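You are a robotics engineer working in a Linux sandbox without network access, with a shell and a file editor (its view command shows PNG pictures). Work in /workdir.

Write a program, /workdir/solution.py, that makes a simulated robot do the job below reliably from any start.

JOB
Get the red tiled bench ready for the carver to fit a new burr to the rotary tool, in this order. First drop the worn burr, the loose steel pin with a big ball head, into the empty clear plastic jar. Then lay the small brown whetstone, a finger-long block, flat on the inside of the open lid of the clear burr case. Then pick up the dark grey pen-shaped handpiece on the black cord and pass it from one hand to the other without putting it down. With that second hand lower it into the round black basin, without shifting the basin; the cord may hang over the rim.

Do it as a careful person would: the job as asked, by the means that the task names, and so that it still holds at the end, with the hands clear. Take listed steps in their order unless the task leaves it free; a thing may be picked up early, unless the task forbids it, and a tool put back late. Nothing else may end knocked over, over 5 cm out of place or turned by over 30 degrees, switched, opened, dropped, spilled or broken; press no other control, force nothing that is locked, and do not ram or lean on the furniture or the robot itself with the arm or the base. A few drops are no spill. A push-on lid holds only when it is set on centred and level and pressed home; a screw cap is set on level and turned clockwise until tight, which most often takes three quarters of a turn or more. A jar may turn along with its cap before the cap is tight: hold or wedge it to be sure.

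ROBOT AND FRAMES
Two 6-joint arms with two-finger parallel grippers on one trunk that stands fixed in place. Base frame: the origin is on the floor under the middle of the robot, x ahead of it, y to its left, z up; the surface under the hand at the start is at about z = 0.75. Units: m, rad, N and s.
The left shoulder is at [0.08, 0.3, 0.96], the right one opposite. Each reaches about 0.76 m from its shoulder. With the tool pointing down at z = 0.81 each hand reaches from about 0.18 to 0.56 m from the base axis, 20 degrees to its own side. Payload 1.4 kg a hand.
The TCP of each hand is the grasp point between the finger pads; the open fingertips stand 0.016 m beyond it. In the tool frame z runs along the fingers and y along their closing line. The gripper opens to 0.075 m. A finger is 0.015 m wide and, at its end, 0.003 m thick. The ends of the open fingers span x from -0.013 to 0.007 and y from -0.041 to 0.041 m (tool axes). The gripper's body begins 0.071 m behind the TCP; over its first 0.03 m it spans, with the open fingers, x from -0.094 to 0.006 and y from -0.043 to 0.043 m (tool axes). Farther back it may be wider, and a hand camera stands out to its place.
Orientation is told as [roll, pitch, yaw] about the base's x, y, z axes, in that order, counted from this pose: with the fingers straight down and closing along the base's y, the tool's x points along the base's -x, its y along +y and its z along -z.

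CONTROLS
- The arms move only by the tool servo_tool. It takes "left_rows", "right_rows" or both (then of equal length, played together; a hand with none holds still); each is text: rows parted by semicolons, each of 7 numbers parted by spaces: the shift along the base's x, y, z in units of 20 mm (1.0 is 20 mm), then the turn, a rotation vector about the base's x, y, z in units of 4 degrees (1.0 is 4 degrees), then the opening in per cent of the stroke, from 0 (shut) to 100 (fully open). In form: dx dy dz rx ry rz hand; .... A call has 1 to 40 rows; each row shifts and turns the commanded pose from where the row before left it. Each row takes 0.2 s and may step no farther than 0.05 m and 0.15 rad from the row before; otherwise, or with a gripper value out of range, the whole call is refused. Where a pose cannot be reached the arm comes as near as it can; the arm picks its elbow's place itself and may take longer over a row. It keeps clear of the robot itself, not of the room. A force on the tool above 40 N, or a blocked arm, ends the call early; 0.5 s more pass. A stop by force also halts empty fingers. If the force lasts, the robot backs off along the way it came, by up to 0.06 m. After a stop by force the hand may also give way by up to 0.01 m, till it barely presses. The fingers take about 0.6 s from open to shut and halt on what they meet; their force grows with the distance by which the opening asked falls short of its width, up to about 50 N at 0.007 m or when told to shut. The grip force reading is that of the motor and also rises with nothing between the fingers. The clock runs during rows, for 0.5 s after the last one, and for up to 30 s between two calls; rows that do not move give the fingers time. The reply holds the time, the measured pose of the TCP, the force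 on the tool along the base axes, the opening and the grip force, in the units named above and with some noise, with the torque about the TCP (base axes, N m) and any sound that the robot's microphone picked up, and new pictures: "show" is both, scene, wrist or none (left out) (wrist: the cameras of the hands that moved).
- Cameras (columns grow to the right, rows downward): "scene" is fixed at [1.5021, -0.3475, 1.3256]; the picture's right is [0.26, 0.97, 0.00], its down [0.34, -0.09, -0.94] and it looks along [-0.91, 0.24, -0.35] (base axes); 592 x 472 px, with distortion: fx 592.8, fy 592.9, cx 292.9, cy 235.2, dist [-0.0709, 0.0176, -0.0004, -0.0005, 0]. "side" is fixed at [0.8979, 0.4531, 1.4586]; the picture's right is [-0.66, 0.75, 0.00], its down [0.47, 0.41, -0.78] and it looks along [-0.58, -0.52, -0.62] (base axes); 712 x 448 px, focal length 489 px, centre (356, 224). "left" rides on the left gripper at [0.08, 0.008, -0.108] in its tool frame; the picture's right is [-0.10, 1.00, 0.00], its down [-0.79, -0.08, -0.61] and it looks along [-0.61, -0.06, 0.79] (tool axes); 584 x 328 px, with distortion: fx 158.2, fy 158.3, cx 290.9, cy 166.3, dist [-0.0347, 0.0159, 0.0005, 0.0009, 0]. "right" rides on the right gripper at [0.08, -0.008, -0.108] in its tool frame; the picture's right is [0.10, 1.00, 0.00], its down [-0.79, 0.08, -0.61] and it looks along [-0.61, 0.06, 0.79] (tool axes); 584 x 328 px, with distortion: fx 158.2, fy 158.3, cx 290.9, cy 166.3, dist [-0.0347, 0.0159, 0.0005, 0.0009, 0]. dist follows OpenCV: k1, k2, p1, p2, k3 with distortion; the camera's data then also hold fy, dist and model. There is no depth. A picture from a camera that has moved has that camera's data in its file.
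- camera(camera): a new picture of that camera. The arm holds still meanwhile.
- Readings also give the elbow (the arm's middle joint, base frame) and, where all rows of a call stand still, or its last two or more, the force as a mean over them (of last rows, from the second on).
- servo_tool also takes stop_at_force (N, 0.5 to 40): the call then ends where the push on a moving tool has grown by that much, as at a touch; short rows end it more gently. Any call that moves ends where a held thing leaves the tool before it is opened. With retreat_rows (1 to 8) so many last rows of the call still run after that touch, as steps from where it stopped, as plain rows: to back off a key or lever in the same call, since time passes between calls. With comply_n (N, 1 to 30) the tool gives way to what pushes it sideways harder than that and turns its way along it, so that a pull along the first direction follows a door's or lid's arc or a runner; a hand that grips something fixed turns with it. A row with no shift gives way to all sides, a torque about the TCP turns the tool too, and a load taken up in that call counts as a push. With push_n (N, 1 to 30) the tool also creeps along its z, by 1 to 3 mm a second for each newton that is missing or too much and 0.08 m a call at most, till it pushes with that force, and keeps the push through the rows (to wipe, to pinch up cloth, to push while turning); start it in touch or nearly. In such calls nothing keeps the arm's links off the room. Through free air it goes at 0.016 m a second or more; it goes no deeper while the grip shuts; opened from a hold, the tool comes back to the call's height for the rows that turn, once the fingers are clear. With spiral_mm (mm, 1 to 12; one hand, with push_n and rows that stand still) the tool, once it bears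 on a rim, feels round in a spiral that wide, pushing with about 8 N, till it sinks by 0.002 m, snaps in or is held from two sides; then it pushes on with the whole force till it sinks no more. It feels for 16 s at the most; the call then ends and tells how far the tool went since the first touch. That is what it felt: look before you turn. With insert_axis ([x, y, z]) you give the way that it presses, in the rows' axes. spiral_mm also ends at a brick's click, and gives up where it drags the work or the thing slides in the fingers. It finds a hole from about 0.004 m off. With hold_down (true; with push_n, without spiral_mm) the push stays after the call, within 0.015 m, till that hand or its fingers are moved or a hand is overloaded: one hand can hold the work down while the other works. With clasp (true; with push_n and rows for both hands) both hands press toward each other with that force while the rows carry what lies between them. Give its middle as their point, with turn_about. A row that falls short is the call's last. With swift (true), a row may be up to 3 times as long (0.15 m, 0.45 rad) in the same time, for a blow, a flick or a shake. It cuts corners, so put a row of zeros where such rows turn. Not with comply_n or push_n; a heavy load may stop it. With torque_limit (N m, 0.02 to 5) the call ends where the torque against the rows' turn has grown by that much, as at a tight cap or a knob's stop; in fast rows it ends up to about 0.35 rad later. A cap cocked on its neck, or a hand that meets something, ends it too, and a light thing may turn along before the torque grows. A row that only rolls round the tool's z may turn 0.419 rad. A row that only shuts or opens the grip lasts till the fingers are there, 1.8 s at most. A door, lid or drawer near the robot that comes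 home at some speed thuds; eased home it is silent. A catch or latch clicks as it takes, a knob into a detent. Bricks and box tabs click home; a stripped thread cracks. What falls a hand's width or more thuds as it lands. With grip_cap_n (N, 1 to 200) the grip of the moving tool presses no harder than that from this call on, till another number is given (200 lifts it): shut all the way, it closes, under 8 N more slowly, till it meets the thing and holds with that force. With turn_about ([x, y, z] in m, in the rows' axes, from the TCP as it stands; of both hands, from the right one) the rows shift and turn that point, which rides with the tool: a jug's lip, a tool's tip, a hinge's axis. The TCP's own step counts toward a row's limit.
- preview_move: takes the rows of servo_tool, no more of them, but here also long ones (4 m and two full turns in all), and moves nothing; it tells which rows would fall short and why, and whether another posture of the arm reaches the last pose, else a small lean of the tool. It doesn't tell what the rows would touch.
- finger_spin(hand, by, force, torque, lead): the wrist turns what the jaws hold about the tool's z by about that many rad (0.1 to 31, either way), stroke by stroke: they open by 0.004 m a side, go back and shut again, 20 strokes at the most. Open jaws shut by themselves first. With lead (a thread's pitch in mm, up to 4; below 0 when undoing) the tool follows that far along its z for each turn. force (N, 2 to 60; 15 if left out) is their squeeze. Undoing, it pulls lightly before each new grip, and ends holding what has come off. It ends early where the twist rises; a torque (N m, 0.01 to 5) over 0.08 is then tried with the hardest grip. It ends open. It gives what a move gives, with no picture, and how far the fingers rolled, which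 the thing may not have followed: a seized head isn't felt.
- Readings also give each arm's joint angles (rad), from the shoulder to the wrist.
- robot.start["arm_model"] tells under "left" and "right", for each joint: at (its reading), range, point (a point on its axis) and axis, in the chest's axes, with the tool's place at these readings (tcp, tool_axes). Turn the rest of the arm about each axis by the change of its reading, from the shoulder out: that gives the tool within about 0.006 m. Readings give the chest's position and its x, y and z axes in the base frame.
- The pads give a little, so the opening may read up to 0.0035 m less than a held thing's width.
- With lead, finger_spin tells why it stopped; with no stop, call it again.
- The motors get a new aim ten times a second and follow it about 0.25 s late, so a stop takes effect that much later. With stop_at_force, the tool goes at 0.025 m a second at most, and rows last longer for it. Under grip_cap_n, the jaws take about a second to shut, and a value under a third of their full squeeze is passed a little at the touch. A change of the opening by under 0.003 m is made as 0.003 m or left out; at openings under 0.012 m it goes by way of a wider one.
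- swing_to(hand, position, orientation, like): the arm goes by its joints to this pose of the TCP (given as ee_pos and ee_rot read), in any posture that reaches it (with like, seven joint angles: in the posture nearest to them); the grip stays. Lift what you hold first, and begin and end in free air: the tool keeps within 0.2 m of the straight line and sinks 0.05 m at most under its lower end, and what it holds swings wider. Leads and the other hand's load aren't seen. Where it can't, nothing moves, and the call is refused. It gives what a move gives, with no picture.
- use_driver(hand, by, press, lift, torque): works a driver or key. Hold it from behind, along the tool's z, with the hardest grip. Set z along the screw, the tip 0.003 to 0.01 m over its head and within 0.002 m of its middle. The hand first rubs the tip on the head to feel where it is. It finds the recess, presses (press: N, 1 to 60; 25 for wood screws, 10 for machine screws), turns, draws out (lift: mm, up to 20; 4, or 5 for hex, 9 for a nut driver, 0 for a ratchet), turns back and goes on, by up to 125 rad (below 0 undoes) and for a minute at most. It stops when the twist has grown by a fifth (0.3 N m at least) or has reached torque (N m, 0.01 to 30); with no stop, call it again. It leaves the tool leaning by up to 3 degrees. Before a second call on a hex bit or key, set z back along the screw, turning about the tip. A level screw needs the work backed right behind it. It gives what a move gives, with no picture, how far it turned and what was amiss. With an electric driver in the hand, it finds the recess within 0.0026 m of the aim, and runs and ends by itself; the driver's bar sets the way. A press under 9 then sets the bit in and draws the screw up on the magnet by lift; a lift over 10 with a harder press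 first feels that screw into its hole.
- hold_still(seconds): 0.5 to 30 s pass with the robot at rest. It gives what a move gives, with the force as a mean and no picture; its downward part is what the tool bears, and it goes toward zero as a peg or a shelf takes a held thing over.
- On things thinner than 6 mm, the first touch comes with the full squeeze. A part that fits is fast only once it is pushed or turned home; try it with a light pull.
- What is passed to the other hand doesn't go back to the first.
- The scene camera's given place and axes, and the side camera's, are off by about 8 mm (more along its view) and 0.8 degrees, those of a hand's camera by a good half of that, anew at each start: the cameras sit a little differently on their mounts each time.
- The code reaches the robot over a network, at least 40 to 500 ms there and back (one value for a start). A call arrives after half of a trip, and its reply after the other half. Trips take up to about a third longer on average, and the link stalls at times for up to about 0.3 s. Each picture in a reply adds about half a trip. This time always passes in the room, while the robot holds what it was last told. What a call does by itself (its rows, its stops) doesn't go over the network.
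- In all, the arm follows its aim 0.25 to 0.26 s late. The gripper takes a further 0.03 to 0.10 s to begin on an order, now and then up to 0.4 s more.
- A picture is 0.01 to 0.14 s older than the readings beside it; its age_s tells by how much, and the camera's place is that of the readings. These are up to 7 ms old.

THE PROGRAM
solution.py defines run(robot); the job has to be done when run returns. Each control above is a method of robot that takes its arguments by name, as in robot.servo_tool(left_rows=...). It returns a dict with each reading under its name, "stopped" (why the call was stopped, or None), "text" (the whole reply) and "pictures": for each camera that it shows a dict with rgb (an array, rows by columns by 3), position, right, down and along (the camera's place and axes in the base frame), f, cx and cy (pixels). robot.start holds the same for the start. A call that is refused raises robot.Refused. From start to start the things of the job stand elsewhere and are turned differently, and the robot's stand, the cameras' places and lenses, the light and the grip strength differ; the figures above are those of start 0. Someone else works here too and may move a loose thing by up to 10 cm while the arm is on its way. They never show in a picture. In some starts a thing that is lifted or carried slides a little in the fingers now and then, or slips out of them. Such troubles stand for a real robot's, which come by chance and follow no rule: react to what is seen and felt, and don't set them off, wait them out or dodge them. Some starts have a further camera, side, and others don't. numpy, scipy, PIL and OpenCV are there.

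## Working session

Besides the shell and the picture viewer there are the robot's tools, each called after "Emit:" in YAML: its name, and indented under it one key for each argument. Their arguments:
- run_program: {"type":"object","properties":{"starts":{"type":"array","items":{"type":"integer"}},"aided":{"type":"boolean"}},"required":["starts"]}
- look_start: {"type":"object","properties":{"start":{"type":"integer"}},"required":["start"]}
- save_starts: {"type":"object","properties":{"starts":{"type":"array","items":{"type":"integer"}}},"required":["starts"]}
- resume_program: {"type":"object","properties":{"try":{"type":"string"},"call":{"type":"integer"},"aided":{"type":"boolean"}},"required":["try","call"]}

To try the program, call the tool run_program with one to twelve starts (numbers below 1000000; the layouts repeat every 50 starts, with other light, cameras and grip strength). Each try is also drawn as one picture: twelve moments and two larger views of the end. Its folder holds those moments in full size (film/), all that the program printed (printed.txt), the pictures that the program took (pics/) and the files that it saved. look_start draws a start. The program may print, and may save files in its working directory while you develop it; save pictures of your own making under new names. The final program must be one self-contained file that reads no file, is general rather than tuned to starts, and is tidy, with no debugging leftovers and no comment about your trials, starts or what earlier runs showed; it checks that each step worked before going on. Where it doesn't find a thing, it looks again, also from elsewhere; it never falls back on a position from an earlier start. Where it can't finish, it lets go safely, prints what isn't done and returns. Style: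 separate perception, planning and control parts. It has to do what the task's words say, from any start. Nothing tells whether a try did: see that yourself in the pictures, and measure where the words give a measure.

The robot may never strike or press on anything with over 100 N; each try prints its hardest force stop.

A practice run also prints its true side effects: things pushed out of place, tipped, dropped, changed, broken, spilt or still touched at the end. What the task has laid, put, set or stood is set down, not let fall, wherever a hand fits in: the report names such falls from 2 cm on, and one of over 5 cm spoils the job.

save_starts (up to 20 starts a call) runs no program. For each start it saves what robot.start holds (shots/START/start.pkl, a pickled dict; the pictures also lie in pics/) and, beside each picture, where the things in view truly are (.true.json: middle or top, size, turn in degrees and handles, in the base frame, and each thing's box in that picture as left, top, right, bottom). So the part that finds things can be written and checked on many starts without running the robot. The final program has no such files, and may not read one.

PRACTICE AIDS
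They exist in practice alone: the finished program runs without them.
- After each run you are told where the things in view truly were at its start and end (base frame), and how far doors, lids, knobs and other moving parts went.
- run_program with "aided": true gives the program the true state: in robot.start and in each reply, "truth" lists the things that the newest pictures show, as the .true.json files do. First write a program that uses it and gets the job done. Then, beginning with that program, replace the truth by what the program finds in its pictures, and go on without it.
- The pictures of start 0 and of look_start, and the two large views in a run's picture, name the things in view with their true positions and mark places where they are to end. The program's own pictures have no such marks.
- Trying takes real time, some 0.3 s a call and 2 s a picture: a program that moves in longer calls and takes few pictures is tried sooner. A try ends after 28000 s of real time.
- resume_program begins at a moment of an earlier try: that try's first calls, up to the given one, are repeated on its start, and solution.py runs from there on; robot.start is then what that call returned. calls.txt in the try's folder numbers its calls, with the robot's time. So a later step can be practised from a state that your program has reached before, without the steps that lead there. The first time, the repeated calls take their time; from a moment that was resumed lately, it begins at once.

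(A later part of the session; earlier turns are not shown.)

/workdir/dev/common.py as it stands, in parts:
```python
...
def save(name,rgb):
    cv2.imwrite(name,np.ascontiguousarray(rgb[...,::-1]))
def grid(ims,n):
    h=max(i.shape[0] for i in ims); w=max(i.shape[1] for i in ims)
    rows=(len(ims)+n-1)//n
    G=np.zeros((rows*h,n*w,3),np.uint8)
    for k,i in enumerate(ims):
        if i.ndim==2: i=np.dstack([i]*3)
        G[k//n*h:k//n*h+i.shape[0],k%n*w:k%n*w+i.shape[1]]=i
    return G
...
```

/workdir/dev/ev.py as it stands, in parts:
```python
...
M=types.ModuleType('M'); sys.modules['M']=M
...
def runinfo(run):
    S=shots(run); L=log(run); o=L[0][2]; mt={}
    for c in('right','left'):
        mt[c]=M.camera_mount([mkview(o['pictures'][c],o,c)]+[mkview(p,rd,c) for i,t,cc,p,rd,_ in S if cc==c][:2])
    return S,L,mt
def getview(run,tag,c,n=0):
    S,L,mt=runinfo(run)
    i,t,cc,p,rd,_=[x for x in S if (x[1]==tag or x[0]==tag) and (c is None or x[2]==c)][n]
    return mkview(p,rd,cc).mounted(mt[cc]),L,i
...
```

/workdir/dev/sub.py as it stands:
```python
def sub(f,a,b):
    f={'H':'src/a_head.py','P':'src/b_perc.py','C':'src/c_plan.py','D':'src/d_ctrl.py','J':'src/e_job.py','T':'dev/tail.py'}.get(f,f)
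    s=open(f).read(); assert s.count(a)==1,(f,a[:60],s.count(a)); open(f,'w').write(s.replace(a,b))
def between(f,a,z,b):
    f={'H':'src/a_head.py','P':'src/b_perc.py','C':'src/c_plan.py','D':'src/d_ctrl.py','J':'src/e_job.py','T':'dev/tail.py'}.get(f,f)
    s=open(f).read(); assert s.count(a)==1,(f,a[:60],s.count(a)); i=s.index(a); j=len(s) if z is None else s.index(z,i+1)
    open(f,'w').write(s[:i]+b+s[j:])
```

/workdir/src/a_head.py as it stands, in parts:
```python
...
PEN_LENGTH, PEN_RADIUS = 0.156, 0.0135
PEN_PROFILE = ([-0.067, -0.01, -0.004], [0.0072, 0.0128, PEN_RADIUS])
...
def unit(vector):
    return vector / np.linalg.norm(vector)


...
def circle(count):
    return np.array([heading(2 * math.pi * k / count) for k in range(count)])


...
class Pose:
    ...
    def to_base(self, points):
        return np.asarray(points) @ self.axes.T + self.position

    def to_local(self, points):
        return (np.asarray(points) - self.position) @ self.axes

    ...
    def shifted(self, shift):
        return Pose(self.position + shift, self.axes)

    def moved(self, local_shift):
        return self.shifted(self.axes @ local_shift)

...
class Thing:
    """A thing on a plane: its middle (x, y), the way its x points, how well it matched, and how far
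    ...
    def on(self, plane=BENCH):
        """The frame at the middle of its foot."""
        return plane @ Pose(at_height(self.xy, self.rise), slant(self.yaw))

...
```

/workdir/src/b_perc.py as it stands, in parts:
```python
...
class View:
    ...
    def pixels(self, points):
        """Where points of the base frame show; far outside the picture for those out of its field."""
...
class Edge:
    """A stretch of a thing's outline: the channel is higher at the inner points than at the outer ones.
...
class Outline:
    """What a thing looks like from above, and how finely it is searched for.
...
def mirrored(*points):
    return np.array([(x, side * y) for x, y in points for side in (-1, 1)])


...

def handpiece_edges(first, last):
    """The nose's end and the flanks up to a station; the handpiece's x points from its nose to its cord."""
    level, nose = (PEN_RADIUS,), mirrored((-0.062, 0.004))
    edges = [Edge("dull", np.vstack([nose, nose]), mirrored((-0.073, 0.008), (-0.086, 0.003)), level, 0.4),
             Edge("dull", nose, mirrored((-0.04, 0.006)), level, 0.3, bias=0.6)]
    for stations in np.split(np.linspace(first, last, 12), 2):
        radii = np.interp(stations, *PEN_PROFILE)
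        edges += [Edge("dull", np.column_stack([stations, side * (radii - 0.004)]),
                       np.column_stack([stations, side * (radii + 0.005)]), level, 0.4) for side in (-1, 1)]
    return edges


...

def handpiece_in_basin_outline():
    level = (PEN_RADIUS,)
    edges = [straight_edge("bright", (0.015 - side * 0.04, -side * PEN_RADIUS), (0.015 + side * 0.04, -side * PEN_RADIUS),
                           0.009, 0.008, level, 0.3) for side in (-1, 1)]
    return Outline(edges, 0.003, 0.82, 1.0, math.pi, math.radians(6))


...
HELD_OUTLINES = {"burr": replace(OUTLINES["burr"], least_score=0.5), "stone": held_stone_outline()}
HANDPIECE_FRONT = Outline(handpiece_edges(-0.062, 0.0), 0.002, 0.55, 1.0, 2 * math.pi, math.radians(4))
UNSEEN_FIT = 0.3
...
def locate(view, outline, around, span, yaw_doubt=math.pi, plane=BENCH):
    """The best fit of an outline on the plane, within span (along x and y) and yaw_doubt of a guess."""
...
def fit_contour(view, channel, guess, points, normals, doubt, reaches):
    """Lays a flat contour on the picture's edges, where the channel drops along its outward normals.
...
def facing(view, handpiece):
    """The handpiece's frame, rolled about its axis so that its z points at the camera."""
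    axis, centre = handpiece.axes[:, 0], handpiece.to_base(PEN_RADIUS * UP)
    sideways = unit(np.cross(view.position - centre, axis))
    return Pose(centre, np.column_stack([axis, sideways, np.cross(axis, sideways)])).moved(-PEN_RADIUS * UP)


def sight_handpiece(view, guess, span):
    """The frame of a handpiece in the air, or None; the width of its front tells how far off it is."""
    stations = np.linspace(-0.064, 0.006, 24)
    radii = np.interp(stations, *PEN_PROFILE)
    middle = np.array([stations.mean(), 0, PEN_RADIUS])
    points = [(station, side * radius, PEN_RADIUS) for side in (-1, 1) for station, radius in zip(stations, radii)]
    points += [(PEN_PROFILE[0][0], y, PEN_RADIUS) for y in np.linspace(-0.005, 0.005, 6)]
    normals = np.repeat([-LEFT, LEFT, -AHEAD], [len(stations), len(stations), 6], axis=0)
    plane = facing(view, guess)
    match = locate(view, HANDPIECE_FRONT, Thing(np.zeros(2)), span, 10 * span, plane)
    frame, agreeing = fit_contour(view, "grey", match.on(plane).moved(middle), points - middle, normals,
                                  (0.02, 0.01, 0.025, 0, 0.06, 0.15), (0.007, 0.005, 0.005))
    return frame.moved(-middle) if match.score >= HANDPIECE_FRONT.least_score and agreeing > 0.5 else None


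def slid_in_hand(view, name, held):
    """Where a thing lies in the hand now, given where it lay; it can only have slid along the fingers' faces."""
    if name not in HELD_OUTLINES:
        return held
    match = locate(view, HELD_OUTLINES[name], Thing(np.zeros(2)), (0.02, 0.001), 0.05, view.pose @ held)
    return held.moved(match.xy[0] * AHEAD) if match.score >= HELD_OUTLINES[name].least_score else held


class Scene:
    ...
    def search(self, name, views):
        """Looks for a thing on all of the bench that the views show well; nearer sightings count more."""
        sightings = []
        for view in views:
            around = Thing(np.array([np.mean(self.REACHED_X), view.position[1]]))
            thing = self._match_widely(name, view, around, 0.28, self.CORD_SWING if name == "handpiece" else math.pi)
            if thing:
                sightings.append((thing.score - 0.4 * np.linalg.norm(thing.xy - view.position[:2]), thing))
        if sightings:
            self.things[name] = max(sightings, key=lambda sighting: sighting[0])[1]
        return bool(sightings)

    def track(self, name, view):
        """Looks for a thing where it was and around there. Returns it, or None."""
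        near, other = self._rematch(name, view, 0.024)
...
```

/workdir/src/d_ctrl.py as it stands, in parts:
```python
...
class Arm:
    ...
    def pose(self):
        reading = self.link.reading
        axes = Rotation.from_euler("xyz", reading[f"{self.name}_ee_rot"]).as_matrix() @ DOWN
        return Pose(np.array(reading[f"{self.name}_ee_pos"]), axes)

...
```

View /tmp/a.png

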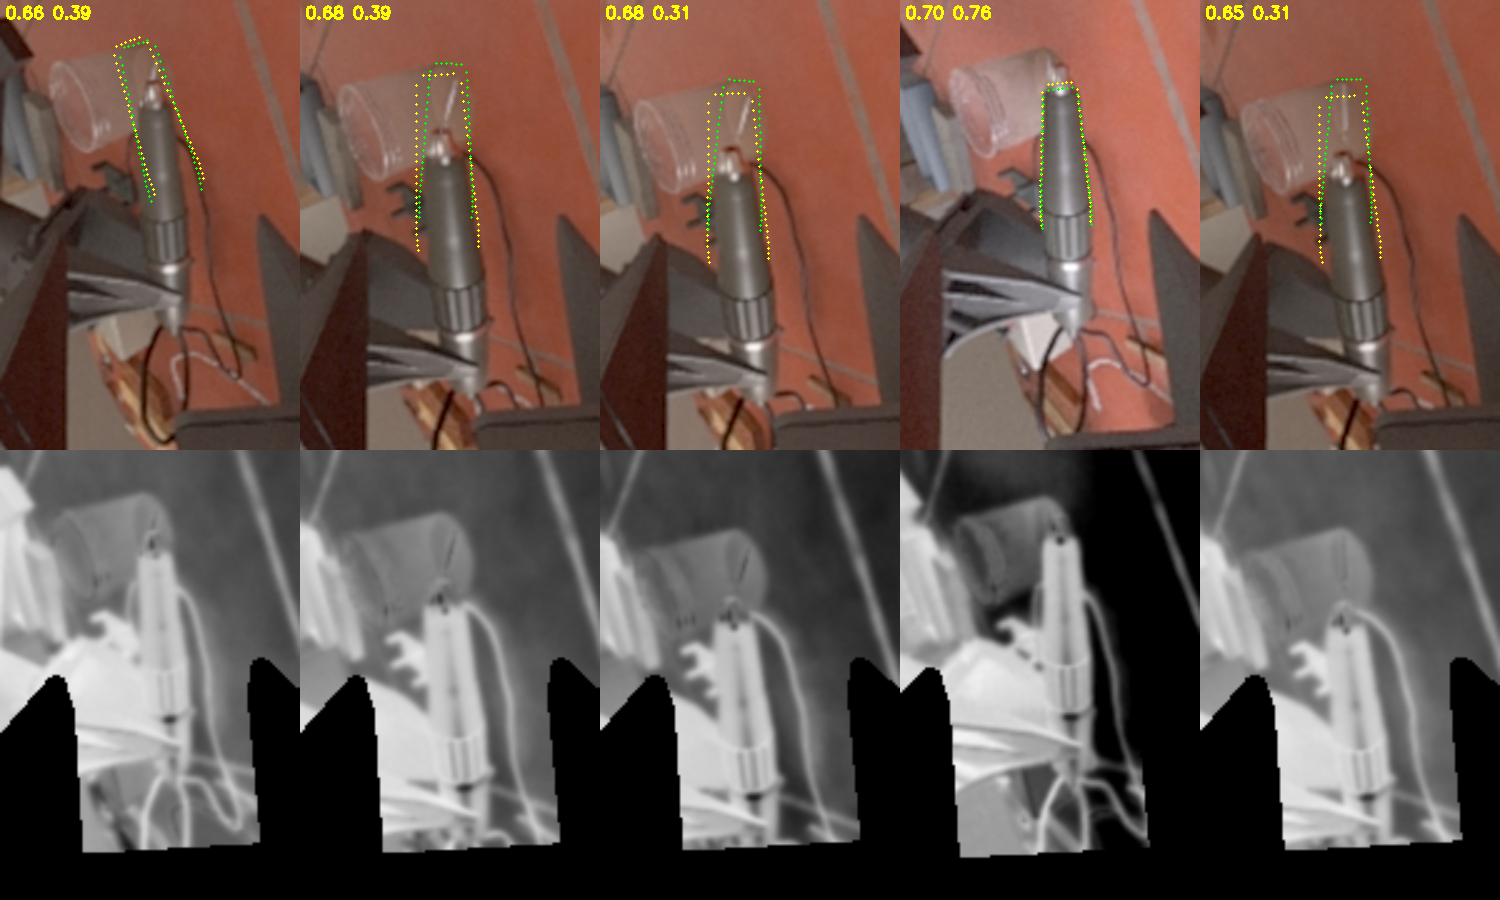

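```bash
cd /workdir && python - <<'E'
import sys; sys.path.insert(0,'dev')
from sub import *
between('P','def handpiece_edges','def handpiece_in_basin_outline','''def handpiece_edges(first, last, contrast):
    """The nose's end and the flanks up to a station; the handpiece's x points from its nose to its cord."""
    level, nose = (PEN_RADIUS,), mirrored((-0.062, 0.004))
    edges = [Edge("dull", np.vstack([nose, nose]), mirrored((-0.073, 0.008), (-0.086, 0.003)), level, contrast),
             Edge("dull", nose, mirrored((-0.04, 0.006)), level, 0.3, bias=0.6)]
    for stations in np.split(np.linspace(first, last, 12), 2):
        radii = np.interp(stations, *PEN_PROFILE)
        edges += [Edge("dull", np.column_stack([stations, side * (radii - 0.004)]),
                       np.column_stack([stations, side * (radii + 0.005)]), level, contrast) for side in (-1, 1)]
    return edges


def handpiece_outline():
    tail = Edge("dull", mirrored((0.065, 0.007)), mirrored((0.11, 0.012)), (PEN_RADIUS,), 0.4)
    return Outline(handpiece_edges(-0.062, 0.07, 0.4) + [tail], 0.003, 0.62, 0.72, 2 * math.pi, math.radians(4))


def handpiece_front_outline():
    """Its flanks may merge with the dark hand that holds it."""
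    *edges, left, right = handpiece_edges(-0.062, 0.0, 0.7)
    left.least_fit = right.least_fit = 0.4
    return Outline(edges + [left, right], 0.002, 0.5, 1.0, 2 * math.pi, math.radians(4))


''')
sub('P','HANDPIECE_FRONT = Outline(handpiece_edges(-0.062, 0.0), 0.002, 0.55, 1.0, 2 * math.pi, math.radians(4))','HANDPIECE_FRONT = handpiece_front_outline()')
between('P','    plane = facing(view, guess)','def slid_in_hand','''    sightings = []
    for shift in np.linspace(-0.7, 0.7, 3) * span:
        plane = facing(view, guess.shifted(shift * unit(guess.to_base(middle) - view.position)))
        match = locate(view, HANDPIECE_FRONT, Thing(np.zeros(2)), span, min(10 * span, 0.3), plane)
        frame, agreeing = fit_contour(view, "grey", match.on(plane).moved(middle), points - middle, normals,
                                      (0.02, 0.01, 0.025, 0, 0.06, 0.15), (0.007, 0.005, 0.005))
        if match.score >= HANDPIECE_FRONT.least_score and agreeing > 0.5:
            sightings.append((match.score + agreeing, frame.moved(-middle)))
    return max(sightings, key=lambda sighting: sighting[0])[1] if sightings else None


''')
E
cat > dev/t_sight.py <<'E'
import sys; sys.path.insert(0,'dev')
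from ev import *
import warnings; warnings.simplefilter('ignore')
rng=np.random.default_rng(0)
st = np.linspace(-0.064, 0.006, 12); ra = np.interp(st, *M.PEN_PROFILE)
pts=np.array([(s, side * r, M.PEN_RADIUS) for side in (-1, 1) for s, r in zip(st, ra)])
ims=[]; t0=time.time(); cnt=0
for d in sorted(sum([glob.glob(f'/workdir/runs/{p}*') for p in sys.argv[1:]],[])):
    run=d[14:]; S=[x for x in runinfo(run)[0] if 'reach_for' in x[1]][:2]
    out=[]
    for k,x in enumerate(S):
        i=x[0]; v,L,_=getview(run,i,'left'); rd=L[i][1]['reading']; res=[]
        for t in range(3):
            g=M.Pose(np.array(rd['right_ee_pos'])+(-0.047,0,-0.0135)+(t>0)*rng.normal(0,.006,3),np.eye(3))
            p=M.sight_handpiece(v,g,0.045); cnt+=1
            res.append(None if p is None else v.pose.to_local(p.to_base((-0.038,0,M.PEN_RADIUS)))*1000)
            if t==0 and k==0:
                im=v.picture['rgb'].copy(); im=(255*(im/255.)**.6).astype(np.uint8)
                if p is not None:
                    for u,w in v.pixels(p.to_base(pts)): cv2.circle(im,(int(round(u)),int(round(w))),0,(0,255,0),-1)
                ims.append(cv2.resize(im[60:190,250:330],None,fx=1.6,fy=1.6))
        ok=[r for r in res if r is not None]
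        out.append(f'{len(ok)}/3 '+(f'{np.mean(ok,0).round()} ±{np.ptp(ok,axis=0).round()}' if ok else ''))
    if out: print(run,*out,sep=' | ')
print((time.time()-t0)/cnt)
save('/tmp/a.png',grid(ims,11))
E
python dev/t_sight.py 008 009 010 011
```

```text
009_start1 | 3/3 [14. 19. 69.] ±[0. 0. 0.] | 3/3 [-3.  2. 26.] ±[0. 0. 1.]
009_start5 | 3/3 [25.  1. 66.] ±[0. 0. 1.] | 3/3 [-3.  2. 30.] ±[0. 0. 0.]
009_start7 | 3/3 [ 9. 13. 81.] ±[0. 0. 2.] | 3/3 [-4.  0. 33.] ±[0. 0. 1.]
009_start8 | 3/3 [ 15. -29.  66.] ±[1. 1. 4.] | 3/3 [-5. -4. 32.] ±[1. 0. 2.]
009_start9 | 3/3 [19. 20. 77.] ±[0. 0. 2.] | 3/3 [-3. -0. 32.] ±[0. 0. 1.]
010_start1 | 3/3 [-2. 22. 69.] ±[1. 0. 4.] | 3/3 [ 3.  1. 12.] ±[1. 0. 1.]
010_start11 | 3/3 [13. 12. 74.] ±[0. 0. 1.] | 3/3 [ 4.  1. 39.] ±[1. 0. 2.]
010_start12 | 3/3 [ 5. 11. 73.] ±[0. 0. 0.] | 3/3 [-3. -0. 29.] ±[0. 0. 1.]
010_start13 | 3/3 [ 16. -14.  73.] ±[0. 0. 0.] | 3/3 [-6. -2. 29.] ±[0. 0. 1.]
010_start15 | 3/3 [ 4.  2. 79.] ±[0. 0. 1.] | 3/3 [-6. -3. 25.] ±[0. 0. 1.]
010_start4 | 3/3 [ 8. 18. 71.] ±[0. 0. 2.] | 3/3 [-7.  0. 31.] ±[1. 0. 2.]
010_start7 | 3/3 [ 7. 19. 85.] ±[0. 0. 1.] | 3/3 [-2. -3. 29.] ±[1. 0. 2.]
011_start14 | 3/3 [-2. -1. 69.] ±[0. 0. 0.] | 3/3 [-10.  -3.  38.] ±[1. 0. 2.]
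011_start15 | 3/3 [ 7.  2. 74.] ±[1. 0. 2.] | 3/3 [ 3. -2. 24.] ±[0. 0. 1.]
011_start16 | 3/3 [ 4. -2. 76.] ±[0. 0. 0.] | 3/3 [-7. -4. 31.] ±[0. 0. 1.]
011_start17 | 3/3 [21. 16. 76.] ±[0. 0. 1.] | 3/3 [-4.  2. 32.] ±[0. 0. 1.]
011_start18 | 3/3 [22.  6. 69.] ±[0. 0. 1.] | 3/3 [-5.  0. 31.] ±[0. 0. 0.]
0.3427588191686892
```

View /tmp/a.png

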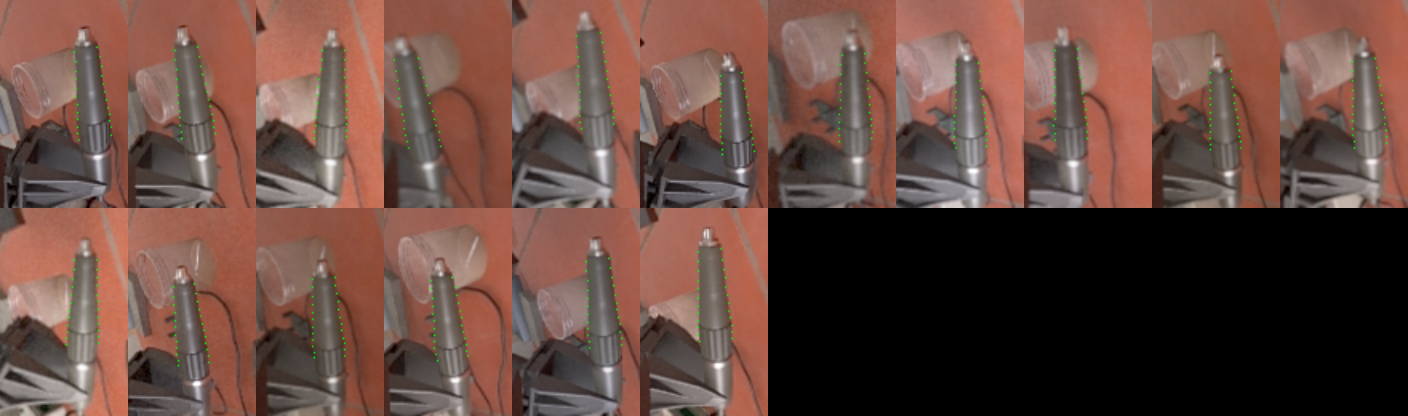

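```bash
cd /workdir; ls; wc -l src/*.py dev/tail.py; cat build.sh; cat src/a_head.py
```

```text
__pycache__
build.sh
dev
pics
runs
shots
solution.py
src
start0
  180 src/a_head.py
  440 src/b_perc.py
  270 src/c_plan.py
  167 src/d_ctrl.py
  300 src/e_job.py
   73 dev/tail.py
 1430 total
#!/bin/bash
cd /workdir; cat src/a_head.py src/b_perc.py src/c_plan.py src/d_ctrl.py src/e_job.py > solution.py
[ "$1" = dev ] && cat dev/tail.py >> solution.py
python -c "import ast;ast.parse(open('/workdir/solution.py').read())" && wc -l solution.py
"""Readies the carver's bench: the worn burr into the jar, the whetstone onto the case's lid, and the
handpiece from one hand to the other and into the basin.

Everything is found with the hand cameras, and looked at again from close by before it is touched.
"""
import copy
import math
from dataclasses import dataclass, replace

import cv2
import numpy as np
from scipy.optimize import least_squares
from scipy.spatial.transform import Rotation

# Sizes of the things (m).
BENCH_Z = 0.75
SAFE_Z = BENCH_Z + 0.14
BURR_LENGTH, BURR_SHANK, BURR_BALL = 0.052, 0.003, 0.007
JAR_RADIUS, JAR_HEIGHT = 0.04, 0.094
STONE_LENGTH, STONE_WIDTH, STONE_HEIGHT = 0.078, 0.028, 0.014
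LID_LENGTH, LID_WIDTH, LID_FLOOR, RACK_START, RACK_HEIGHT = 0.116, 0.074, 0.004, 0.055, 0.04
PEN_LENGTH, PEN_RADIUS = 0.156, 0.0135
PEN_PROFILE = ([-0.067, -0.01, -0.004], [0.0072, 0.0128, PEN_RADIUS])
BASIN_RADIUS, BASIN_HEIGHT, BASIN_FLOOR, BASIN_FLOOR_RADIUS, BASIN_MOUTH_RADIUS = 0.113, 0.072, 0.004, 0.082, 0.102
BOTTLE_RADIUS, BOTTLE_HEIGHT = 0.018, 0.098

# What the things take up: radius and height, or the span along their x, half their width, and height.
ROUND_BULK = {"jar": (JAR_RADIUS, JAR_HEIGHT), "basin": (BASIN_RADIUS, BASIN_HEIGHT),
              "bottle": (BOTTLE_RADIUS, BOTTLE_HEIGHT)}
OBLONG_BULK = {"burr": (-BURR_LENGTH / 2, BURR_LENGTH / 2, BURR_BALL / 2, BURR_BALL),
               "stone": (-STONE_LENGTH / 2, STONE_LENGTH / 2, STONE_WIDTH / 2, STONE_HEIGHT),
               "handpiece": (-PEN_LENGTH / 2, PEN_LENGTH / 2, PEN_RADIUS, 2 * PEN_RADIUS),
               "lid": (RACK_START, 1.5 * LID_WIDTH, LID_LENGTH / 2, RACK_HEIGHT)}

# The hand (m, tool frame).
STROKE = 0.075
TIP = 0.016
FINGER_DEPTH = [-0.07, -0.062, -0.045, -0.02, 0.0, TIP]
FINGER_FRONT = [-0.098, -0.098, -0.062, -0.034, -0.016, -0.008]
FINGER_THICKNESS = [0.026, 0.026, 0.022, 0.013, 0.006, 0.003]
FINGER_BACK = 0.007

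DOWN = np.diag([-1.0, 1.0, -1.0])
AHEAD, LEFT, UP = np.eye(3)


class Setback(Exception):
    """An attempt at a step has failed; the step may be tried again."""


# ----------------------------------------------------------------------------------------------
# Geometry
# ----------------------------------------------------------------------------------------------

def turn(vector):
    return Rotation.from_rotvec(vector).as_matrix()


def turn_vector(matrix):
    return Rotation.from_matrix(matrix).as_rotvec()


def unit(vector):
    return vector / np.linalg.norm(vector)


def heading(yaw):
    return np.array([math.cos(yaw), math.sin(yaw), 0.0])


def circle(count):
    return np.array([heading(2 * math.pi * k / count) for k in range(count)])


def wrapped(angle, period=2 * math.pi):
    return (angle + period / 2) % period - period / 2


def at_height(xy, z):
    return np.array([xy[0], xy[1], z])


def box_corners(xs, ys, zs):
    return np.array([(x, y, z) for x in xs for y in ys for z in zs])


def slant(yaw=0.0, pitch=0.0, roll=0.0):
    """Axes whose x is raised by pitch, which are then rolled about the level x and turned by yaw."""
    return turn(yaw * UP) @ turn(roll * AHEAD) @ turn(-pitch * LEFT)


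def attitude(yaw=0.0, pitch=0.0, roll=0.0):
    """Tool axes: the fingers swing ahead by pitch, then leftward by roll, and all turns by yaw."""
    return slant(yaw, pitch, roll) @ DOWN


def lean_and_yaw(axes):
    """Splits tool axes into the shortest turn from straight down and the yaw that goes before it."""
    normal = np.cross(-UP, axes[:, 2])
    size = np.linalg.norm(normal)
    lean = normal / size * math.atan2(size, -axes[2, 2]) if size > 1e-9 else np.zeros(3)
    upright = turn(-lean) @ axes
    return lean, math.atan2(-upright[1, 0], -upright[0, 0])


@dataclass
class Pose:
    position: np.ndarray
    axes: np.ndarray

    def to_base(self, points):
        return np.asarray(points) @ self.axes.T + self.position

    def to_local(self, points):
        return (np.asarray(points) - self.position) @ self.axes

    def __matmul__(self, local):
        """Where a pose is that is given in this one's frame."""
        return Pose(self.to_base(local.position), self.axes @ local.axes)

    @property
    def inverse(self):
        return Pose(-self.position @ self.axes, self.axes.T)

    def shifted(self, shift):
        return Pose(self.position + shift, self.axes)

    def moved(self, local_shift):
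        return self.shifted(self.axes @ local_shift)

    def backed_off(self, distance):
        return self.moved(-distance * UP)

    def raised_to(self, height):
        return self.shifted(max(0.0, height - self.position[2]) * UP)

    def towards(self, other, share):
        """The tool's pose part way to another; the yaw never passes through the wrist's blind side."""
        (lean0, yaw0), (lean1, yaw1) = lean_and_yaw(self.axes), lean_and_yaw(other.axes)
        axes = turn(lean0 + share * (lean1 - lean0)) @ attitude(yaw0 + share * (yaw1 - yaw0))
        return Pose(self.position + share * (other.position - self.position), axes)


BENCH = Pose(BENCH_Z * UP, np.eye(3))


@dataclass
class Thing:
    """A thing on a plane: its middle (x, y), the way its x points, how well it matched, and how far
    above the plane it seems to stand."""
    xy: np.ndarray
    yaw: float = 0.0
    score: float = 0.0
    rise: float = 0.0

    def on(self, plane=BENCH):
        """The frame at the middle of its foot."""
        return plane @ Pose(at_height(self.xy, self.rise), slant(self.yaw))

    def apart(self, other):
        return float(np.linalg.norm(self.xy - other.xy))


def finger_points(opening):
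    """Points on the hull of each of the two fingers, in the tool frame."""
    depth = np.linspace(-0.07, TIP, 10)
    front = np.interp(depth, FINGER_DEPTH, FINGER_FRONT)
    thickness = np.interp(depth, FINGER_DEPTH, FINGER_THICKNESS)
    return [np.array([(x, side * (opening / 2 + y), z) for z, far, thick in zip(depth, front, thickness)
                      for x in np.linspace(far, FINGER_BACK, 2 + int(-far / 0.015)) for y in (0, thick)])
            for side in (-1, 1)]


def bulk_points(name):
    """Points on the hull of a thing, in its own frame."""
    if name in ROUND_BULK:
        radius, height = ROUND_BULK[name]
        return np.vstack([radius * circle(16) + z * UP for z in (0, height)])
    back, front, half_width, height = OBLONG_BULK[name]
    return box_corners(np.linspace(back, front, 5), (-half_width, half_width), (0, height))
```

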